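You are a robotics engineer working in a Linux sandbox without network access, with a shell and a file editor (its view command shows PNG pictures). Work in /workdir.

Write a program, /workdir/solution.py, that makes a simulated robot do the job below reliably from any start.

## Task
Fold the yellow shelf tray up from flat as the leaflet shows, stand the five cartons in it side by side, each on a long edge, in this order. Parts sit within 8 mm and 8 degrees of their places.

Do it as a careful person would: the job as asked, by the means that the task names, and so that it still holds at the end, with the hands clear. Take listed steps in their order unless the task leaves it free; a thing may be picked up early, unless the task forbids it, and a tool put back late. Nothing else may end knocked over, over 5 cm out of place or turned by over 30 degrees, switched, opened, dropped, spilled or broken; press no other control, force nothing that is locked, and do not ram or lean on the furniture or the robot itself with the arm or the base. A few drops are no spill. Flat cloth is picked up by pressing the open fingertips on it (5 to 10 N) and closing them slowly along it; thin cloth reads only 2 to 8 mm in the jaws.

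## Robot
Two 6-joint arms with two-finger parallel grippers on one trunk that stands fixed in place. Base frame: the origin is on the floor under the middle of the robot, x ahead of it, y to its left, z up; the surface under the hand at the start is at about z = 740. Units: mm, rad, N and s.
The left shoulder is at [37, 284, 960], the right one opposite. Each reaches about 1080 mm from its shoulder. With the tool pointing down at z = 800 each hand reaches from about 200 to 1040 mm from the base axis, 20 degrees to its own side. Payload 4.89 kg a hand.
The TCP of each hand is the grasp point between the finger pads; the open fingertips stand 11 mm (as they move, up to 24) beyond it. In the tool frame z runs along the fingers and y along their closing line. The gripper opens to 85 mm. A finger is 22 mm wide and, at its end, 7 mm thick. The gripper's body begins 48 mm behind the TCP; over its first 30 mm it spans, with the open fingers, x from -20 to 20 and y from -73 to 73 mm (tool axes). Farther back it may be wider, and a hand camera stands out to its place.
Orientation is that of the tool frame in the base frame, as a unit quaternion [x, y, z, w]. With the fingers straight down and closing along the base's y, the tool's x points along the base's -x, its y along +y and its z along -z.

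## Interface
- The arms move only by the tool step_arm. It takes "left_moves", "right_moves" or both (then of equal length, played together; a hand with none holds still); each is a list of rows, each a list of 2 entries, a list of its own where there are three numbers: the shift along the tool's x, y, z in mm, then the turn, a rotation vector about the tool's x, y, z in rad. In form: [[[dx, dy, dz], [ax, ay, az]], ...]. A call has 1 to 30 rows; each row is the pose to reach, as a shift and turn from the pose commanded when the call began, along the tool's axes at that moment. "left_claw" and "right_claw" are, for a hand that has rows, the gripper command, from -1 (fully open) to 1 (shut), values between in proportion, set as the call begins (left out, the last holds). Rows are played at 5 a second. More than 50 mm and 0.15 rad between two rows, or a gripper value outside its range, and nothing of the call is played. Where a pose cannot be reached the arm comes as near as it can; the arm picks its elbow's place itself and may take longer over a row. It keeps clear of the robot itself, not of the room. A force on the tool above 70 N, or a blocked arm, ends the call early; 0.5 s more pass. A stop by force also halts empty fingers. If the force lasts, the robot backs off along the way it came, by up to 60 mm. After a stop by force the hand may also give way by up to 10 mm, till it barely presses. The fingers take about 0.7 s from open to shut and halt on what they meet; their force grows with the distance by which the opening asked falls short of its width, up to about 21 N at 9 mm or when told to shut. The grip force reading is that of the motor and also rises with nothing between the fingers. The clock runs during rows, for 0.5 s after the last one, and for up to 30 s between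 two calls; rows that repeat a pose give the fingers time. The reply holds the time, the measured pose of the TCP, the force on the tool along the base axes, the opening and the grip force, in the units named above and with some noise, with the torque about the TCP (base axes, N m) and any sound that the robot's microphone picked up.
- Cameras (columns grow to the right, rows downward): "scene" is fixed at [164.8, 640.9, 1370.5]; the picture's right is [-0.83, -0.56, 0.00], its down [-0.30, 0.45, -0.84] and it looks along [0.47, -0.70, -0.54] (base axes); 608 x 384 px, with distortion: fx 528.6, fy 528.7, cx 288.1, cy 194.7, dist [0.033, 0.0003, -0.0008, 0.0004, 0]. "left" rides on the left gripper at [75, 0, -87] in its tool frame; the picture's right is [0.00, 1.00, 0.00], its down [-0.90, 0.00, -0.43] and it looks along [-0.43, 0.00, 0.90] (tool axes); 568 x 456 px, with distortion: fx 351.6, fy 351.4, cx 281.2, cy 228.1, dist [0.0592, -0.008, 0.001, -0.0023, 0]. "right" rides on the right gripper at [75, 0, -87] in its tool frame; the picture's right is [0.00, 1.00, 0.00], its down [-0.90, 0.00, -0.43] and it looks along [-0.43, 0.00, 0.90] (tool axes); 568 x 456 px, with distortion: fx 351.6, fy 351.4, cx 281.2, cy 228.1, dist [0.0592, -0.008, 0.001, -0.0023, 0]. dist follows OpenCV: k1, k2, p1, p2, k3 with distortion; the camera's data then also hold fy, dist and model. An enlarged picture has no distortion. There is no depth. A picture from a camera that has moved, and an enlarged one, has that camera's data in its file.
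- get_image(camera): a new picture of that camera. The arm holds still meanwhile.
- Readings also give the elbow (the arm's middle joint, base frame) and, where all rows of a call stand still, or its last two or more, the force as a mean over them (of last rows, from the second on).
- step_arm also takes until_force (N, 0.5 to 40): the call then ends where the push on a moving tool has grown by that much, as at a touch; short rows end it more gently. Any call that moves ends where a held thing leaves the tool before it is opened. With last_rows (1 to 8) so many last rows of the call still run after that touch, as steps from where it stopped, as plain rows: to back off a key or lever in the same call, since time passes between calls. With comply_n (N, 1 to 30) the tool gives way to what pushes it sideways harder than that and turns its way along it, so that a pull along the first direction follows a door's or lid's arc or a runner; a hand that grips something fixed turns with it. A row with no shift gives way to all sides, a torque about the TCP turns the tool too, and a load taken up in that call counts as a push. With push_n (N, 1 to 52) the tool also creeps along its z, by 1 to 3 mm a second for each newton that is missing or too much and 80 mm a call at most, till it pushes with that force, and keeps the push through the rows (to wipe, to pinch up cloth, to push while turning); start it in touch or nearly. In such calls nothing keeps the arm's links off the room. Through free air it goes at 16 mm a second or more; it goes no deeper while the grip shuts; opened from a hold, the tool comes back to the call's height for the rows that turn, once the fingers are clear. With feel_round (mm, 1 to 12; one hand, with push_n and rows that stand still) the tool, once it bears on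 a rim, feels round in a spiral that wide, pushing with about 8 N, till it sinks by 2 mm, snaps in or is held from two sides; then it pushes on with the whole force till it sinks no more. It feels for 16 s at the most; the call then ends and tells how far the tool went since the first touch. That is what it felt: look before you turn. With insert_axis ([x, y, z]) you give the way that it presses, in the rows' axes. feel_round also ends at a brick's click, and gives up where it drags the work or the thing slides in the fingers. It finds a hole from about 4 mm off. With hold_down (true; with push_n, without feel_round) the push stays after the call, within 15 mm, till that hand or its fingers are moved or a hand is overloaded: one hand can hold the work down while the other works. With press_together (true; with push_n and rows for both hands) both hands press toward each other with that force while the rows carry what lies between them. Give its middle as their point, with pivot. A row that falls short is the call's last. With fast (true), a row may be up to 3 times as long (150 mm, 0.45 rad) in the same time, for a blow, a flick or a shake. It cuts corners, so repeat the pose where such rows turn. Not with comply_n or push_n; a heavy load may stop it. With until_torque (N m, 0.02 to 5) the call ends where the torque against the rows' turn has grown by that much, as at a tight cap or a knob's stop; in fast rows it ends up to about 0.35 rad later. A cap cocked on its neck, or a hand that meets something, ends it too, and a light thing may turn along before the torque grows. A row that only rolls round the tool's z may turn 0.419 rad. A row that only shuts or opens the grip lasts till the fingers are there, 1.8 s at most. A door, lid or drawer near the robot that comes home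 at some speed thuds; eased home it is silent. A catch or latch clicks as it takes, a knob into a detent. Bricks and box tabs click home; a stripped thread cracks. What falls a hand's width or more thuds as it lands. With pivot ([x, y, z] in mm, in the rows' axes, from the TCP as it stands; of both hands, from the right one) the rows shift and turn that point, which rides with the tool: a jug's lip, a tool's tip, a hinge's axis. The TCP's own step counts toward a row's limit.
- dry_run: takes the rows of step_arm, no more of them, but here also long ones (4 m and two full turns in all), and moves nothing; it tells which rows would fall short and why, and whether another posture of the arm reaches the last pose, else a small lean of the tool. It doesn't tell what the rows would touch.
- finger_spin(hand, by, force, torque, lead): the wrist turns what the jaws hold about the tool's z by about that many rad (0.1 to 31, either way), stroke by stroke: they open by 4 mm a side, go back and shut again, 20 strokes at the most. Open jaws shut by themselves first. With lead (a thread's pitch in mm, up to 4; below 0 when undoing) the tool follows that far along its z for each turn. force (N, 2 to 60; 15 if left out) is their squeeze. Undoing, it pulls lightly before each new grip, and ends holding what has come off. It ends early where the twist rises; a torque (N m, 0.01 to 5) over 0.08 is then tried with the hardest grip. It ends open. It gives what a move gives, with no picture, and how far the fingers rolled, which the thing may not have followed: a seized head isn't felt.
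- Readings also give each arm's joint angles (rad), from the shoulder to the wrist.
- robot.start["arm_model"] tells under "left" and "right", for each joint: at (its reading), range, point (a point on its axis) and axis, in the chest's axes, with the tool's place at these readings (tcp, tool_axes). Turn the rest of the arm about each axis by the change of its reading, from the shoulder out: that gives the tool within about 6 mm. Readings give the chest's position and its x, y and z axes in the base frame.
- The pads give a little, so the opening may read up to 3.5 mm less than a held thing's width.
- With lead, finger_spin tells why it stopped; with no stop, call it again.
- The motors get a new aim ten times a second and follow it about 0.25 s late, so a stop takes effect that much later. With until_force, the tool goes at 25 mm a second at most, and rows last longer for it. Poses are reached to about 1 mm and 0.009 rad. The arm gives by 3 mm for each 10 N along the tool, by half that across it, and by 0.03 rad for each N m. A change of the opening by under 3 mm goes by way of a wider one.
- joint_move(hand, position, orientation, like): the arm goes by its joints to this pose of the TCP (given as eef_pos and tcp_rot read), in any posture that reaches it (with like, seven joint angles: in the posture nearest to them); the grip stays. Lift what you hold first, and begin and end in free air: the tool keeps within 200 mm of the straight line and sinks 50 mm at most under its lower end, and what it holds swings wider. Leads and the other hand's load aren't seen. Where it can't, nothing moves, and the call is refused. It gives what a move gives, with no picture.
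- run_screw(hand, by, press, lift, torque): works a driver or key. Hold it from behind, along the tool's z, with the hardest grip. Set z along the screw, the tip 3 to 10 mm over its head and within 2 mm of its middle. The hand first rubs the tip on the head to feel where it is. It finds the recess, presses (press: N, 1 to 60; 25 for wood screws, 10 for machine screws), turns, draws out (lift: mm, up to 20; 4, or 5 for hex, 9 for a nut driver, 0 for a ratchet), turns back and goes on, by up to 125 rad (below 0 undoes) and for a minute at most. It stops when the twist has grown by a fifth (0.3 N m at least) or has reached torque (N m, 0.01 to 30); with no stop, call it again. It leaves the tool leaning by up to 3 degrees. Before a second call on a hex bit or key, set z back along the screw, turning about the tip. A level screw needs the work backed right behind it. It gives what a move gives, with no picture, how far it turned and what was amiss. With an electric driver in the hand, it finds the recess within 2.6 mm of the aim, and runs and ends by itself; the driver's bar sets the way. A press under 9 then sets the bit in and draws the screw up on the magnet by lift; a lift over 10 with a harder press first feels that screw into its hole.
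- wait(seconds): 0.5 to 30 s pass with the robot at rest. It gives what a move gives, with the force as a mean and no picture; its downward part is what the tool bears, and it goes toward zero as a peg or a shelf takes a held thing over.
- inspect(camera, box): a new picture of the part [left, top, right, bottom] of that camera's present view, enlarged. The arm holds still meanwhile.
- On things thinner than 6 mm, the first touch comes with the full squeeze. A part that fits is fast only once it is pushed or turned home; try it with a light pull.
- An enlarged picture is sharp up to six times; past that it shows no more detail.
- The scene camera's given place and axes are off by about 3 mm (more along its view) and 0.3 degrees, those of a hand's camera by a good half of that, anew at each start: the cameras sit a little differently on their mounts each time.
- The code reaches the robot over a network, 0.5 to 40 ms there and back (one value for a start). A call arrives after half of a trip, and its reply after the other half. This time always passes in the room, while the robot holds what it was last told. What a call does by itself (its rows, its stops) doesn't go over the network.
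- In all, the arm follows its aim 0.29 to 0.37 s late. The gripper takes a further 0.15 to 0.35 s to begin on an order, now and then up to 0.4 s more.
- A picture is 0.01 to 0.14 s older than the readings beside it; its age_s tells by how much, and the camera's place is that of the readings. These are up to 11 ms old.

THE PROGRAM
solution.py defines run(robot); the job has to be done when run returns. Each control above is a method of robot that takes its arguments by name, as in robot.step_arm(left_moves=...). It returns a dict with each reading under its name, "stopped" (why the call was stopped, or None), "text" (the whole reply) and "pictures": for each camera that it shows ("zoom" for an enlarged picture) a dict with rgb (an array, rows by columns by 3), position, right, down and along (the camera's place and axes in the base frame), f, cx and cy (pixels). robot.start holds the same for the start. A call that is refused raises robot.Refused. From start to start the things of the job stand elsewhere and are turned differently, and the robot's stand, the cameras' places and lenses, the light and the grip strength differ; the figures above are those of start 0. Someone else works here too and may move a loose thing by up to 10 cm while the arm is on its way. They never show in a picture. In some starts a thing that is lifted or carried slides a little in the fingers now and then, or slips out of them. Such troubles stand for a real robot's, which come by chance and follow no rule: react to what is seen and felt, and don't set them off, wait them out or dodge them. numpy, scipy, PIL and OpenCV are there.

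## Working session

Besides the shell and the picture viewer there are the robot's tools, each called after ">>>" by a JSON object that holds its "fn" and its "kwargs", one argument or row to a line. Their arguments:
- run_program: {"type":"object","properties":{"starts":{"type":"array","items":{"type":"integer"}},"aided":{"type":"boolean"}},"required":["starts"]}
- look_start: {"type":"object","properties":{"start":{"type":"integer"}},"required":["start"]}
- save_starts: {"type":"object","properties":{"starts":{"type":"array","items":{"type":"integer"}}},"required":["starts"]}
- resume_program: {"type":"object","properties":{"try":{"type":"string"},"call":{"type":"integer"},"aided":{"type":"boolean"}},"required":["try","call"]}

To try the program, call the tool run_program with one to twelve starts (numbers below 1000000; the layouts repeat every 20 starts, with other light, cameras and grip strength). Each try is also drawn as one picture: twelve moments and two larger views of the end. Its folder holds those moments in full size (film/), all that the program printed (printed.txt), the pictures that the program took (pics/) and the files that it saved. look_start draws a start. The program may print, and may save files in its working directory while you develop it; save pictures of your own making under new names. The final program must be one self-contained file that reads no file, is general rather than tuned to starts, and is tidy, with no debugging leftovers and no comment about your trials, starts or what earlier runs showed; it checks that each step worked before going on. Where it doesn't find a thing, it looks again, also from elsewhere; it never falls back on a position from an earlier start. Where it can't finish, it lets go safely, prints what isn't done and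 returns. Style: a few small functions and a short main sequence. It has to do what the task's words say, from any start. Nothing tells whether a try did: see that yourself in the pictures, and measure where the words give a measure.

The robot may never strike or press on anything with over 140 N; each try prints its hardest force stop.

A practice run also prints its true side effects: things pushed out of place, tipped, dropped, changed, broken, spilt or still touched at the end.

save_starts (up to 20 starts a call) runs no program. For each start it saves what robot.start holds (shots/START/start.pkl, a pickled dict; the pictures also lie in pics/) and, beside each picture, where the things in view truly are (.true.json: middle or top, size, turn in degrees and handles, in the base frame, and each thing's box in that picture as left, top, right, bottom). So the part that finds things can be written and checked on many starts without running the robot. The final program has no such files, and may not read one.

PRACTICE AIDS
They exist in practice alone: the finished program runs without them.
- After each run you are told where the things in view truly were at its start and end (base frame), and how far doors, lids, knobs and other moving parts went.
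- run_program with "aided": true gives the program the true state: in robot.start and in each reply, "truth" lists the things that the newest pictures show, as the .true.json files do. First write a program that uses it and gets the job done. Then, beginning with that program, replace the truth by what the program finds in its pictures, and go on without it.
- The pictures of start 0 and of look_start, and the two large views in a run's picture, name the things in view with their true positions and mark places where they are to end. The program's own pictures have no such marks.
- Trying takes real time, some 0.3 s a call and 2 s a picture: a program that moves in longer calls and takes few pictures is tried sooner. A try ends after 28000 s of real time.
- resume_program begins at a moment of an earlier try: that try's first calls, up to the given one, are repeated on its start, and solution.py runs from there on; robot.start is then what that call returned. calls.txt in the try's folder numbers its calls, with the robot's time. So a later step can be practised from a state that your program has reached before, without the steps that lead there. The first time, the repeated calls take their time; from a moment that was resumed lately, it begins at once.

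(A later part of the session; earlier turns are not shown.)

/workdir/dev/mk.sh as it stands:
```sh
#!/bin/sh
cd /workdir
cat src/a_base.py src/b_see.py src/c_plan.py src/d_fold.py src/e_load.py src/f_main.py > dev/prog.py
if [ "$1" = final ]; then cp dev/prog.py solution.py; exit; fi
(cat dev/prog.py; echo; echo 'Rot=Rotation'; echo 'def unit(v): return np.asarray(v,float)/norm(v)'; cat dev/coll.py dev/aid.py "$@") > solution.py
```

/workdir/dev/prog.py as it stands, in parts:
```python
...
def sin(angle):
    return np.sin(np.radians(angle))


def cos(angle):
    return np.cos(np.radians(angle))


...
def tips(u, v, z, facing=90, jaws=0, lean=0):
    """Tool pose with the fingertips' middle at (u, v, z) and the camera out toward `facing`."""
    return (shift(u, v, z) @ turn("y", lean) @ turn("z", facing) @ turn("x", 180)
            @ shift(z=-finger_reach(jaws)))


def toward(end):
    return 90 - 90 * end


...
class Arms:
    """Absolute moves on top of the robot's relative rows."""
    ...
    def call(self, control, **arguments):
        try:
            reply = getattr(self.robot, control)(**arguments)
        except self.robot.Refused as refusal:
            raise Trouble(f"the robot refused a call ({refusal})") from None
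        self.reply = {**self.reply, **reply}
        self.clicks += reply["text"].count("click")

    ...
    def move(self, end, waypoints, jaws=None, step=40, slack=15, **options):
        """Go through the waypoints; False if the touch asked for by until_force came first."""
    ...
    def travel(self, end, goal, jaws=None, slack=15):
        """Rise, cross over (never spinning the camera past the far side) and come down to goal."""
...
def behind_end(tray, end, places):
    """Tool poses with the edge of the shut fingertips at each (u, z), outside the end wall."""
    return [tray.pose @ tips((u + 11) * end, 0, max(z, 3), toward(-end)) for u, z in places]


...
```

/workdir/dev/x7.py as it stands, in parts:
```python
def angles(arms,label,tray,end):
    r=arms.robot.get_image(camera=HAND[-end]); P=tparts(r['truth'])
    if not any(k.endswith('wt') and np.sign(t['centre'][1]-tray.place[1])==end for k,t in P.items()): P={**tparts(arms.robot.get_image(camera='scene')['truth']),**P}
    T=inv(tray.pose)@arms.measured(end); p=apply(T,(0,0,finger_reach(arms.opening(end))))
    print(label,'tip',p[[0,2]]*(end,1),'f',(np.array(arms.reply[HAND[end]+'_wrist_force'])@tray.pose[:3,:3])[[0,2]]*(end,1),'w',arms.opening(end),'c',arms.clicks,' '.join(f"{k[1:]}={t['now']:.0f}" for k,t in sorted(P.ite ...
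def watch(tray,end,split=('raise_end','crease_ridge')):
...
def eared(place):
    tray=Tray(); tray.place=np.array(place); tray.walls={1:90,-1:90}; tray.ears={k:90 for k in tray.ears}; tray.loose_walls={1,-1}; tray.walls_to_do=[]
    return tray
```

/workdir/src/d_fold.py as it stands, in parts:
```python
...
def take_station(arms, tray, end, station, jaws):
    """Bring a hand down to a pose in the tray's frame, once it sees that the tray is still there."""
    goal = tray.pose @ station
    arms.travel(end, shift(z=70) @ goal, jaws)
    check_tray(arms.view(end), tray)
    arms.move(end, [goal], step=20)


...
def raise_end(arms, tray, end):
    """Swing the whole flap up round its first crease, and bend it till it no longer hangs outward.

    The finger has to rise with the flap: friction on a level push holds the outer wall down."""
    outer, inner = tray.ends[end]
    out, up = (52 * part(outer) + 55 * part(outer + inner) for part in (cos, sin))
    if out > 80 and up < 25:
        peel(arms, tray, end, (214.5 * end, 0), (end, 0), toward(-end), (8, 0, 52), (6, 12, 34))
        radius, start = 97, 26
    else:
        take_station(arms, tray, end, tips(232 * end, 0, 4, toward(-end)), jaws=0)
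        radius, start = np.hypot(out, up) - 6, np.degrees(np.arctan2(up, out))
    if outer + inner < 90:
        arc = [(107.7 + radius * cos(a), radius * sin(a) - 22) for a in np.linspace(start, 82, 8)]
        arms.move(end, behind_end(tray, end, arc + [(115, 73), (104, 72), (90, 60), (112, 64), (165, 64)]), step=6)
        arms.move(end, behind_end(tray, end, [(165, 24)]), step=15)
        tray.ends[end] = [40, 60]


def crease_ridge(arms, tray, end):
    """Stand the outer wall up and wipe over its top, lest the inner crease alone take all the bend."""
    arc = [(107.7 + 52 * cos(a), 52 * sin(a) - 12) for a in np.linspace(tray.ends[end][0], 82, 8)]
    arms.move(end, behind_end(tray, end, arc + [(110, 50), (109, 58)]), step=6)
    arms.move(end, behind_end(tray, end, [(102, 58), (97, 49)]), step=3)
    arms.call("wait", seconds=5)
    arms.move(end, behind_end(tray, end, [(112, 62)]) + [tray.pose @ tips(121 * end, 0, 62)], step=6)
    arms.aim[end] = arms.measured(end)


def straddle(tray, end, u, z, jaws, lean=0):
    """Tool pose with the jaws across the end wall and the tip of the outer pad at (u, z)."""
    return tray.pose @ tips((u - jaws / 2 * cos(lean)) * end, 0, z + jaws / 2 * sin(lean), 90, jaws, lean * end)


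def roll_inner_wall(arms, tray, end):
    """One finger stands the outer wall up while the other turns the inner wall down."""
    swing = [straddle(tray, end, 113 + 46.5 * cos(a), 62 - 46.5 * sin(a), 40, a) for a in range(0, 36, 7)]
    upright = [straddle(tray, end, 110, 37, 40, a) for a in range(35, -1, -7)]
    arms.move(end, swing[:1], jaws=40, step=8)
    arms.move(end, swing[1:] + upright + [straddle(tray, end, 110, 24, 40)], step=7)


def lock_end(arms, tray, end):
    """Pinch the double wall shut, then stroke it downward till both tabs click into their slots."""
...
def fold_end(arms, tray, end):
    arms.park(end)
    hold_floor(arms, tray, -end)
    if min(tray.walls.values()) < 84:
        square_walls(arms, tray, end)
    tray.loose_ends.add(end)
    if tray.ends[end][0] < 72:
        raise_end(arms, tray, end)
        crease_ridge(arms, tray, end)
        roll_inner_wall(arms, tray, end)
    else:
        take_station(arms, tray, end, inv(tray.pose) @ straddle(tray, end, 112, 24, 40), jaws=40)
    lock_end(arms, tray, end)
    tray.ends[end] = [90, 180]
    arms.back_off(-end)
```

```bash
cd /workdir; cat > dev/x9.py <<'E'

def run(robot):
    arms=Arms(robot); tray=eared([720.1,-25.2,90.0]); end=-1
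    angles(arms,'start',tray,end)
    radius,start=97,26
    arc = [(107.7 + radius * cos(a), radius * sin(a) - 22) for a in np.linspace(start, 82, 8)]
    for i,p in enumerate(arc + [(115, 73), (104, 72), (90, 60), (112, 64), (165, 64),(165,24)]):
        arms.move(end, behind_end(tray, end, [p]), step=6); angles(arms,f'{np.round(p)}',tray,end)
        if i in (0,1,2,4): cv2.imwrite(f's{i}.png',robot.inspect(camera='scene',box=[200,100,460,290])['pictures']['zoom']['rgb'][...,::-1])
E
dev/mk.sh dev/x7.py dev/x9.py
```

```text
(no output)
```

>>> {"fn": "resume_program", "kwargs": {
  "try": "056_start79",
  "call": 229,
  "aided": true
}}

```text
start 79: the program ran to its end; ended at 493 s after 33 calls; force stops 0; side effects: st tray is still touched; picture: runs/057_start79/film.png
truly, at the start (base frame, mm): yellow shelf tray middle [615.0, -15.0, 741.0], turned 114.0 degrees; sealed battery carton middle [634.0, 376.0, 800.0], turned 35.0 degrees; sealed battery carton middle [666.0, 330.0, 800.0], turned 35.0 degrees; sealed battery carton middle [698.0, 285.0, 800.0], turned 35.0 degrees; sealed battery carton middle [519.0, -304.0, 800.0], turned 13.0 degrees; sealed battery carton middle [531.0, -358.0, 800.0], turned 13.0 degrees; carton comb middle [525.0, -331.0, 755.0], turned -77.0 degrees; carton comb middle [666.0, 330.0, 755.0], turned -55.0 degrees; yellow shelf tray left back ear middle [596.0, -166.0, 741.0], turned to 0.0 degrees (shut 90.0, open 0.0); yellow shelf tray left inner wall middle [693.0, -189.0, 741.0], turned to -0.0 degrees (shut 90.0, open 0.0); yellow shelf tray right front ear middle [634.0, 135.0, 741.0], turned to 0.0 degrees (shut 90.0, open 0.0); yellow shelf tray left wall top middle [682.0, -163.0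, 741.0], turned to -0.0 degrees (shut 90.0, open 0.0); yellow shelf tray right inner wall middle [536.0, 158.0, 741.0], turned to -0.0 degrees (shut 90.0, open 0.0); yellow shelf tray left outer wall middle [670.0, -137.0, 741.0], turned to 0.0 degrees (shut 90.0, open 0.0); yellow shelf tray right wall top middle [548.0, 132.0, 741.0], turned to -0.0 degrees (shut 90.0, open 0.0); yellow shelf tray right outer wall middle [559.0, 107.0, 741.0], turned to 0.0 degrees (shut 90.0, open 0.0)
truly, at the end (base frame, mm): yellow shelf tray middle [724.0, -27.0, 741.0], turned 90.0 degrees; sealed battery carton middle [634.0, 376.0, 800.0], turned 35.0 degrees; sealed battery carton middle [666.0, 330.0, 800.0], turned 35.0 degrees; sealed battery carton middle [698.0, 285.0, 800.0], turned 35.0 degrees; sealed battery carton middle [519.0, -304.0, 800.0], turned 13.0 degrees; sealed battery carton middle [531.0, -358.0, 800.0], turned 13.0 degrees; yellow shelf tray left inner wall middle [723.0, -181.0, 803.0], turned to 37.6 degrees (shut 90.0, open 0.0); yellow shelf tray left wall top middle [723.0, -176.0, 776.0], turned to 6.8 degrees (shut 90.0, open 0.0); yellow shelf tray right back ear middle [693.0, 77.0, 766.0], turned to 93.9 degrees (shut 90.0, open 0.0); yellow shelf tray right front ear middle [755.0, 81.0, 765.0], turned to 84.1 degrees (shut 90.0, open 0.0); yellow shelf tray left outer wall middle [723.0, -155.0, 758.0], turned to 39.4 degrees (shut 90.0, open 0.0); yellow shelf tray right outer wall middle [724.0, 107.0, 741.0], turned to 0.1 degrees (shut 90.0, open 0.0); yellow shelf tray left back ear middle [692.0, -130.0, 766.0], turned to 95.9 degrees (shut 90.0, open 0.0); yellow shelf tray left front ear middle [754.0, -132.0, 765.0], turned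 to 90.8 degrees (shut 90.0, open 0.0); yellow shelf tray back wall middle [669.0, -27.0, 767.0], turned to 89.5 degrees (shut 90.0, open 0.0); yellow shelf tray front wall middle [778.0, -27.0, 767.0], turned to 91.8 degrees (shut 90.0, open 0.0)
truly, parts that move: yellow shelf tray left back ear turns from 90 (shut) to 0 (open) degrees: 0 at the start, -27.7 to 160.8 on the way, 95.9 at the end; yellow shelf tray left inner wall turns from 90 (shut) to 0 (open) degrees: -0 at the start, -0 to 73 on the way, 37.6 at the end; yellow shelf tray right front ear turns from 90 (shut) to 0 (open) degrees: 0 at the start, -60.6 to 141.8 on the way, 84.1 at the end; yellow shelf tray left wall top turns from 90 (shut) to 0 (open) degrees: -0 at the start, -0 to 18.3 on the way, 6.8 at the end; yellow shelf tray right inner wall turns from 90 (shut) to 0 (open) degrees: -0 at the start, -0 to -0 on the way, -0 at the end; yellow shelf tray left outer wall turns from 90 (shut) to 0 (open) degrees: 0 at the start, -0.1 to 83.7 on the way, 39.4 at the end; yellow shelf tray right wall top turns from 90 (shut) to 0 (open) degrees: -0 at the start, -0 to -0 on the way, -0 at the end; yellow shelf tray right outer wall turns from 90 (shut) to 0 (open) degrees: 0 at the start, 0 to 0.2 on the way, 0.1 at the end
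```

```bash
cd /workdir; cat runs/057*/dev.txt
```

```text
start tip [216.1  19.8] f [2.8 0.1] w 0.0 c 0 be=96 iw=28 ow=-0 wt=12
[195.  21.] tip [205.5  21.3] f [1.9 1.8] w 0.0 c 0 fe=91 iw=41 ow=-0 wt=16
[188.  32.] tip [198.5  32.2] f [0.4 0.3] w 0.0 c 0 be=96 iw=41 ow=8 wt=16
[180.  43.] tip [190.5  42.1] f [ 1.5 -1.3] w 0.0 c 0 be=96 fe=91 iw=42 ow=15 wt=16
[170.  52.] tip [181.   51.8] f [0.9 1.1] w 0.0 c 0 be=96 fe=91 iw=42 ow=23 wt=16
[159.  60.] tip [170.5  59.7] f [1.7 1. ] w 0.0 c 0 be=96 fe=91 iw=42 ow=31 wt=16
[147.  67.] tip [158.8  65.6] f [2.6 1.1] w 0.0 c 0 be=96 fe=91 iw=44 ow=40 wt=17
[134.  71.] tip [146.1  71.7] f [0.9 1.5] w 0.0 c 0 be=96 fe=91 iw=43 ow=52 wt=16
[121.  74.] tip [132.9  74.4] f [1.2 1. ] w 0.0 c 0 be=96 fe=91 iw=44 ow=62 wt=16
[115  73] tip [126.5  73.6] f [-0.2  1.8] w 0.0 c 0 be=96 fe=91 iw=45 ow=67 wt=17
[104  72] tip [115.   72.6] f [0.4 1.6] w 0.0 c 0 be=96 fe=91 iw=48 ow=75 wt=17
[90 60] tip [100.9  60.4] f [-0.3  2.1] w 0.0 c 0 be=96 fe=91 iw=73 ow=84 wt=18
[112  64] tip [123.1  64.1] f [0.4 0.6] w 0.0 c 0 be=96 fe=91 iw=73 ow=64 wt=16
[165  64] tip [176.4  63.6] f [-0.6  0.9] w 0.0 c 0 be=96 fe=91 iw=38 ow=39 wt=7
[165  24] tip [176.6  23.9] f [-0.   0.6] w 0.0 c 0 be=96 fe=91 iw=38 ow=39 wt=7
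```

```bash
cd /workdir; cat > dev/x9.py <<'E'

def run(robot):
    arms=Arms(robot); tray=eared([720.1,-25.2,90.0]); end=-1
    radius,start=97,26
    arc = [(107.7 + radius * cos(a), radius * sin(a) - 22) for a in np.linspace(start, 82, 8)]
    def go(p,step=6): arms.move(end, behind_end(tray, end, p), step=step); angles(arms,f'{np.round(p[-1])}',tray,end)
    go(arc + [(115, 73), (104, 72), (90, 60), (112, 64), (165, 64)])
    go([(165,24)],15)
    for a in np.linspace(40,82,8): go([(107.7 + 52 * cos(a), 52 * sin(a) - 12)])
E
dev/mk.sh dev/x7.py dev/x9.py
```

```text
(no output)
```

>>> {"fn": "resume_program", "kwargs": {
  "try": "056_start79",
  "call": 229,
  "aided": true
}}

```text
start 79: the program ran to its end; ended at 492 s after 21 calls; force stops 0; side effects: st tray is still touched; st tray left inner is still touched; picture: runs/058_start79/film.png
truly, at the start (base frame, mm): yellow shelf tray middle [615.0, -15.0, 741.0], turned 114.0 degrees; sealed battery carton middle [634.0, 376.0, 800.0], turned 35.0 degrees; sealed battery carton middle [666.0, 330.0, 800.0], turned 35.0 degrees; sealed battery carton middle [698.0, 285.0, 800.0], turned 35.0 degrees; sealed battery carton middle [519.0, -304.0, 800.0], turned 13.0 degrees; sealed battery carton middle [531.0, -358.0, 800.0], turned 13.0 degrees; carton comb middle [525.0, -331.0, 755.0], turned -77.0 degrees; carton comb middle [666.0, 330.0, 755.0], turned -55.0 degrees; yellow shelf tray left back ear middle [596.0, -166.0, 741.0], turned to 0.0 degrees (shut 90.0, open 0.0); yellow shelf tray left inner wall middle [693.0, -189.0, 741.0], turned to -0.0 degrees (shut 90.0, open 0.0); yellow shelf tray right front ear middle [634.0, 135.0, 741.0], turned to 0.0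 degrees (shut 90.0, open 0.0); yellow shelf tray left wall top middle [682.0, -163.0, 741.0], turned to -0.0 degrees (shut 90.0, open 0.0); yellow shelf tray right inner wall middle [536.0, 158.0, 741.0], turned to -0.0 degrees (shut 90.0, open 0.0); yellow shelf tray left outer wall middle [670.0, -137.0, 741.0], turned to 0.0 degrees (shut 90.0, open 0.0); yellow shelf tray right wall top middle [548.0, 132.0, 741.0], turned to -0.0 degrees (shut 90.0, open 0.0); yellow shelf tray right outer wall middle [559.0, 107.0, 741.0], turned to 0.0 degrees (shut 90.0, open 0.0)
truly, at the end (base frame, mm): yellow shelf tray middle [724.0, -27.0, 741.0], turned 90.0 degrees; sealed battery carton middle [634.0, 376.0, 800.0], turned 35.0 degrees; sealed battery carton middle [666.0, 330.0, 800.0], turned 35.0 degrees; sealed battery carton middle [698.0, 285.0, 800.0], turned 35.0 degrees; sealed battery carton middle [519.0, -304.0, 800.0], turned 13.0 degrees; sealed battery carton middle [531.0, -358.0, 800.0], turned 13.0 degrees; yellow shelf tray left inner wall middle [723.0, -157.0, 776.0], turned to 127.0 degrees (shut 90.0, open 0.0); yellow shelf tray left wall top middle [723.0, -181.0, 770.0], turned to 12.0 degrees (shut 90.0, open 0.0); yellow shelf tray right back ear middle [693.0, 77.0, 766.0], turned to 93.9 degrees (shut 90.0, open 0.0); yellow shelf tray left outer wall middle [723.0, -157.0, 755.0], turned to 31.4 degrees (shut 90.0, open 0.0); yellow shelf tray left back ear middle [692.0, -128.0, 766.0], turned to 98.7 degrees (shut 90.0, open 0.0); yellow shelf tray right front ear middle [755.0, 81.0, 765.0], turned to 84.1 degrees (shut 90.0, open 0.0); yellow shelf tray left front ear middle [754.0, -128.0, 765.0], turned to 99.5 degrees (shut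 90.0, open 0.0); yellow shelf tray right outer wall middle [724.0, 107.0, 741.0], turned to 0.1 degrees (shut 90.0, open 0.0); yellow shelf tray back wall middle [669.0, -27.0, 767.0], turned to 89.3 degrees (shut 90.0, open 0.0); yellow shelf tray front wall middle [778.0, -27.0, 767.0], turned to 91.7 degrees (shut 90.0, open 0.0)
truly, parts that move: yellow shelf tray left back ear turns from 90 (shut) to 0 (open) degrees: 0 at the start, 0 to 98.7 on the way, 98.7 at the end; yellow shelf tray left inner wall turns from 90 (shut) to 0 (open) degrees: -0 at the start, -0 to 131.9 on the way, 127 at the end; yellow shelf tray right front ear turns from 90 (shut) to 0 (open) degrees: 0 at the start, 0 to 84.1 on the way, 84.1 at the end; yellow shelf tray left wall top turns from 90 (shut) to 0 (open) degrees: -0 at the start, -0 to 18.4 on the way, 12 at the end; yellow shelf tray right inner wall turns from 90 (shut) to 0 (open) degrees: -0 at the start, -0 to -0 on the way, -0 at the end; yellow shelf tray left outer wall turns from 90 (shut) to 0 (open) degrees: 0 at the start, 0 to 77.7 on the way, 31.4 at the end; yellow shelf tray right wall top turns from 90 (shut) to 0 (open) degrees: -0 at the start, -0 to -0 on the way, -0 at the end; yellow shelf tray right outer wall turns from 90 (shut) to 0 (open) degrees: 0 at the start, 0 to 0.1 on the way, 0.1 at the end
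```

```bash
cd /workdir; cat runs/058*/dev.txt
```

```text
[165  64] tip [176.1  63.7] f [ 0.9 -0.6] w 0.0 c 0 be=96 fe=91 iw=37 ow=37 wt=7
[165  24] tip [176.1  23.7] f [2.8 0.8] w 0.0 c 0 be=96 fe=91 iw=70 ow=10 wt=14
[148.  21.] tip [158.6  21.2] f [1. 1.] w 0.0 c 0 be=96 fe=91 iw=132 ow=12 wt=15
[144.  25.] tip [155.   24.6] f [1.  1.5] w 0.0 c 0 be=96 fe=91 iw=131 ow=14 wt=13
[140.  29.] tip [151.1  28.1] f [0.2 1. ] w 0.0 c 0 be=96 fe=91 iw=131 ow=19 wt=13
[135.  32.] tip [146.2  31.7] f [0.5 1.5] w 0.0 c 0 be=96 fe=91 iw=131 ow=24 wt=13
[130.  35.] tip [141.8  33.9] f [1.  0.7] w 0.0 c 0 be=96 fe=92 iw=130 ow=27 wt=12
[125.  37.] tip [136.4  36.6] f [0.4 0.2] w 0.0 c 0 be=96 fe=95 iw=128 ow=29 wt=12
[120.  38.] tip [130.8  38.4] f [1. 1.] w 0.0 c 0 be=97 fe=98 iw=127 ow=31 wt=12
[115.  39.] tip [125.2  39.4] f [-0.2 -0.3] w 0.0 c 0 be=99 fe=100 iw=127 ow=31 wt=12
```

```bash
cd /workdir; python - <<'E'
p='src/d_fold.py'; s=open(p).read()
old=s[s.index('        take_station(arms, tray, end, tips(232 * end, 0, 4'):s.index('    arms.move(end, behind_end(tray, end, [(102, 58)')]
new='''        arms.travel(end, tray.pose @ tips(232 * end, 0, 4, toward(-end)), jaws=0)
        radius, start = np.hypot(out, up) - 6, np.degrees(np.arctan2(up, out))
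    if outer + inner < 90:
        arc = [(107.7 + radius * cos(a), radius * sin(a) - 22) for a in np.linspace(start, 82, 8)]
        arms.move(end, behind_end(tray, end, arc + [(115, 73), (104, 72), (92, 65)]), step=6)
        arms.call("wait", seconds=3)
        arms.move(end, behind_end(tray, end, [(112, 66), (200, 64), (200, 3)]), step=12)


def crease_ridge(arms, tray, end):
    """Stand the outer wall up and wipe over its top, lest the inner crease alone take all the bend."""
    arc = [(107.7 + 52 * cos(a), 52 * sin(a) - 12) for a in np.linspace(12, 82, 11)]
    arms.move(end, behind_end(tray, end, arc + [(110, 50), (109, 58)]), step=7)
'''
s=s.replace(old,new)
s=s.replace("        take_station(arms, tray, end, inv(tray.pose) @ straddle(tray, end, 112, 24, 40), jaws=40)","        arms.travel(end, straddle(tray, end, 112, 24, 40), jaws=40)")
open(p,'w').write(s)
E
cat > dev/x9.py <<'E'

def run(robot):
    arms=Arms(robot); tray=eared([720.1,-25.2,90.0]); end=-1
    radius,start=97,26
    arc = [(107.7 + radius * cos(a), radius * sin(a) - 22) for a in np.linspace(start, 82, 8)]
    def go(p,step=6): arms.move(end, behind_end(tray, end, p), step=step); angles(arms,f'{np.round(p[-1])}',tray,end)
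    go(arc + [(115, 73), (104, 72), (92,65)])
    arms.call("wait", seconds=2.5)
    go([(112, 66), (200, 64), (200, 3)],12)
    watch(tray,end)
    crease_ridge(arms,tray,end); angles(arms,'creased',tray,end); roll_inner_wall(arms,tray,end); lock_end(arms,tray,end)
E
dev/mk.sh dev/x7.py dev/x9.py
```

```text
(no output)
```

>>> {"fn": "resume_program", "kwargs": {
  "try": "056_start79",
  "call": 229,
  "aided": true
}}

```text
start 79: the program ran to its end; ended at 539 s after 64 calls; force stops 0; side effects: st tray is still touched; picture: runs/059_start79/film.png
truly, at the start (base frame, mm): yellow shelf tray middle [615.0, -15.0, 741.0], turned 114.0 degrees; sealed battery carton middle [634.0, 376.0, 800.0], turned 35.0 degrees; sealed battery carton middle [666.0, 330.0, 800.0], turned 35.0 degrees; sealed battery carton middle [698.0, 285.0, 800.0], turned 35.0 degrees; sealed battery carton middle [519.0, -304.0, 800.0], turned 13.0 degrees; sealed battery carton middle [531.0, -358.0, 800.0], turned 13.0 degrees; carton comb middle [525.0, -331.0, 755.0], turned -77.0 degrees; carton comb middle [666.0, 330.0, 755.0], turned -55.0 degrees; yellow shelf tray left back ear middle [596.0, -166.0, 741.0], turned to 0.0 degrees (shut 90.0, open 0.0); yellow shelf tray left inner wall middle [693.0, -189.0, 741.0], turned to -0.0 degrees (shut 90.0, open 0.0); yellow shelf tray right front ear middle [634.0, 135.0, 741.0], turned to 0.0 degrees (shut 90.0, open 0.0); yellow shelf tray left wall top middle [682.0, -163.0, 741.0], turned to -0.0 degrees (shut 90.0, open 0.0); yellow shelf tray right inner wall middle [536.0, 158.0, 741.0], turned to -0.0 degrees (shut 90.0, open 0.0); yellow shelf tray left outer wall middle [670.0, -137.0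, 741.0], turned to 0.0 degrees (shut 90.0, open 0.0); yellow shelf tray right wall top middle [548.0, 132.0, 741.0], turned to -0.0 degrees (shut 90.0, open 0.0); yellow shelf tray right outer wall middle [559.0, 107.0, 741.0], turned to 0.0 degrees (shut 90.0, open 0.0)
truly, at the end (base frame, mm): yellow shelf tray middle [725.0, -27.0, 741.0], turned 90.0 degrees; sealed battery carton middle [634.0, 376.0, 800.0], turned 35.0 degrees; sealed battery carton middle [666.0, 330.0, 800.0], turned 35.0 degrees; sealed battery carton middle [698.0, 285.0, 800.0], turned 35.0 degrees; sealed battery carton middle [519.0, -304.0, 800.0], turned 13.0 degrees; sealed battery carton middle [531.0, -358.0, 800.0], turned 13.0 degrees; yellow shelf tray left wall top middle [724.0, -133.0, 793.0], turned to 89.1 degrees (shut 90.0, open 0.0); yellow shelf tray right back ear middle [694.0, 77.0, 766.0], turned to 93.8 degrees (shut 90.0, open 0.0); yellow shelf tray right front ear middle [756.0, 81.0, 765.0], turned to 84.1 degrees (shut 90.0, open 0.0); yellow shelf tray left inner wall middle [724.0, -130.0, 768.0], turned to 91.3 degrees (shut 90.0, open 0.0); yellow shelf tray left outer wall middle [724.0, -135.0, 767.0], turned to 89.5 degrees (shut 90.0, open 0.0); yellow shelf tray right outer wall middle [725.0, 107.0, 741.0], turned to 0.2 degrees (shut 90.0, open 0.0); yellow shelf tray left back ear middle [693.0, -132.0, 766.0], turned to 89.7 degrees (shut 90.0, open 0.0); yellow shelf tray back wall middle [669.0, -27.0, 767.0], turned to 89.3 degrees (shut 90.0, open 0.0); yellow shelf tray front wall middle [779.0, -27.0, 767.0], turned to 91.3 degrees (shut 90.0, open 0.0); yellow shelf tray right inner wall middle [726.0, 163.0, 741.0], turned to -0.0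 degrees (shut 90.0, open 0.0)
truly, parts that move: yellow shelf tray left back ear turns from 90 (shut) to 0 (open) degrees: 0 at the start, 0 to 116.2 on the way, 89.7 at the end; yellow shelf tray left inner wall turns from 90 (shut) to 0 (open) degrees: -0 at the start, -0 to 107.2 on the way, 91.3 at the end; yellow shelf tray right front ear turns from 90 (shut) to 0 (open) degrees: 0 at the start, 0 to 84.1 on the way, 84.1 at the end; yellow shelf tray left wall top turns from 90 (shut) to 0 (open) degrees: -0 at the start, -0 to 94.2 on the way, 89.1 at the end; yellow shelf tray right inner wall turns from 90 (shut) to 0 (open) degrees: -0 at the start, -0 to -0 on the way, -0 at the end; yellow shelf tray left outer wall turns from 90 (shut) to 0 (open) degrees: 0 at the start, 0 to 91.2 on the way, 89.5 at the end; yellow shelf tray right wall top turns from 90 (shut) to 0 (open) degrees: -0 at the start, -0 to -0 on the way, -0 at the end; yellow shelf tray right outer wall turns from 90 (shut) to 0 (open) degrees: 0 at the start, 0 to 0.2 on the way, 0.2 at the end
```

```bash
cd /workdir; cat runs/059*/dev.txt
```

```text
[92 65] tip [103.3  65.7] f [0.6 1.3] w 0.0 c 0 be=96 fe=91 iw=65 ow=80 wt=18
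[200   3] tip [211.4   3.3] f [-0.  -0.7] w 0.0 c 0 be=96 fe=91 iw=36 ow=42 wt=7
crease_ridge tip [169.1   2.7] f [-0.4 -0.2] w 0.0 c 0 be=96 fe=91 iw=37 ow=46 wt=7
crease_ridge tip [167.3   4.6] f [ 0.1 -0.2] w 0.0 c 0 be=96 fe=91 iw=37 ow=47 wt=7
crease_ridge tip [165.  10.] f [ 0.4 -0.6] w 0.0 c 0 be=96 fe=91 iw=37 ow=48 wt=7
crease_ridge tip [162.6  15.4] f [-0.1  0.1] w 0.0 c 0 be=96 fe=91 iw=37 ow=49 wt=7
crease_ridge tip [158.9  20.4] f [ 0.5 -0.6] w 0.0 c 0 be=96 fe=91 iw=37 ow=51 wt=7
crease_ridge tip [154.4  25.4] f [-0.1 -0.6] w 0.0 c 0 be=96 fe=91 iw=37 ow=54 wt=7
crease_ridge tip [149.3  28.9] f [0.9 0.3] w 0.0 c 0 be=96 fe=91 iw=36 ow=60 wt=7
crease_ridge tip [143.9  32.8] f [-0.4 -1.2] w 0.0 c 0 be=96 fe=91 iw=36 ow=66 wt=7
crease_ridge tip [138.   35.6] f [ 1.1 -0.1] w 0.0 c 0 be=96 fe=91 iw=36 ow=72 wt=7
crease_ridge tip [131.7  37.7] f [0.5 0. ] w 0.0 c 0 be=96 fe=91 iw=36 ow=79 wt=7
crease_ridge tip [125.6  38.6] f [1.2 0.1] w 0.0 c 0 be=96 fe=91 iw=36 ow=85 wt=7
crease_ridge tip [121.   49.4] f [ 0.3 -0.8] w 0.0 c 0 be=96 fe=91 iw=35 ow=90 wt=7
crease_ridge tip [120.3  57.2] f [ 1.9 -0.7] w 0.0 c 0 be=96 fe=92 iw=35 ow=91 wt=8
crease_ridge tip [117.1  57.5] f [7.1 5.8] w 0.0 c 0 be=116 fe=115 iw=35 ow=91 wt=28
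crease_ridge tip [109.4  53.9] f [ 5.8 11.1] w 0.0 c 0 be=112 fe=110 iw=25 ow=91 wt=83
crease_ridge tip [123.3  62.6] f [0.9 0.2] w 0.0 c 0 be=96 fe=91 iw=32 ow=66 wt=53
crease_ridge tip [121.1  60.8] f [-0.3  0.2] w 0.0 c 0 be=96 fe=91 iw=40 ow=56 wt=55
creased tip [121.1  60.8] f [-0.3  0.2] w 0.0 c 0 be=96 fe=91 iw=40 ow=56 wt=55
lock_end tip [94.6 23.6] f [2.9 2.2] w 30.7 c 0 be=96 fe=92 iw=60 ow=90 wt=80
lock_end tip [99.1 15. ] f [4.7 3. ] w 22.0 c 0 be=94 fe=93 iw=63 ow=90 wt=94
lock_end tip [102.4  14.6] f [1. 4.] w 16.2 c 0 be=91 fe=91 iw=73 ow=89 wt=92
lock_end tip [106.9  14.9] f [2.4 4.5] w 6.4 c 0 be=90 fe=90 iw=107 ow=90 wt=74
lock_end tip [106.9  15.1] f [ 0.3 -0.1] w 14.2 c 0 be=90 fe=90 iw=106 ow=90 wt=73
lock_end tip [106.1  27.8] f [-0.1  0.9] w 14.2 c 0 be=90 fe=90 iw=106 ow=90 wt=73
lock_end tip [107.   28.4] f [2. 0.] w 6.3 c 0 be=90 fe=90 iw=107 ow=90 wt=73
lock_end tip [106.9  19.8] f [ 3.1 14.7] w 6.3 c 2 be=90 fe=90 iw=91 ow=90 wt=89
lock_end tip [107.   19.7] f [-0.   0.1] w 21.9 c 2 be=90 fe=90 iw=91 ow=90 wt=89
lock_end tip [107.   72.7] f [-0.5 -0.2] w 21.9 c 2 be=90 fe=90 iw=91 ow=90 wt=89
```

```bash
cd /workdir; dev/mk.sh; python -c "import ast;ast.parse(open('solution.py').read())"; nproc
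```

```text
2
```

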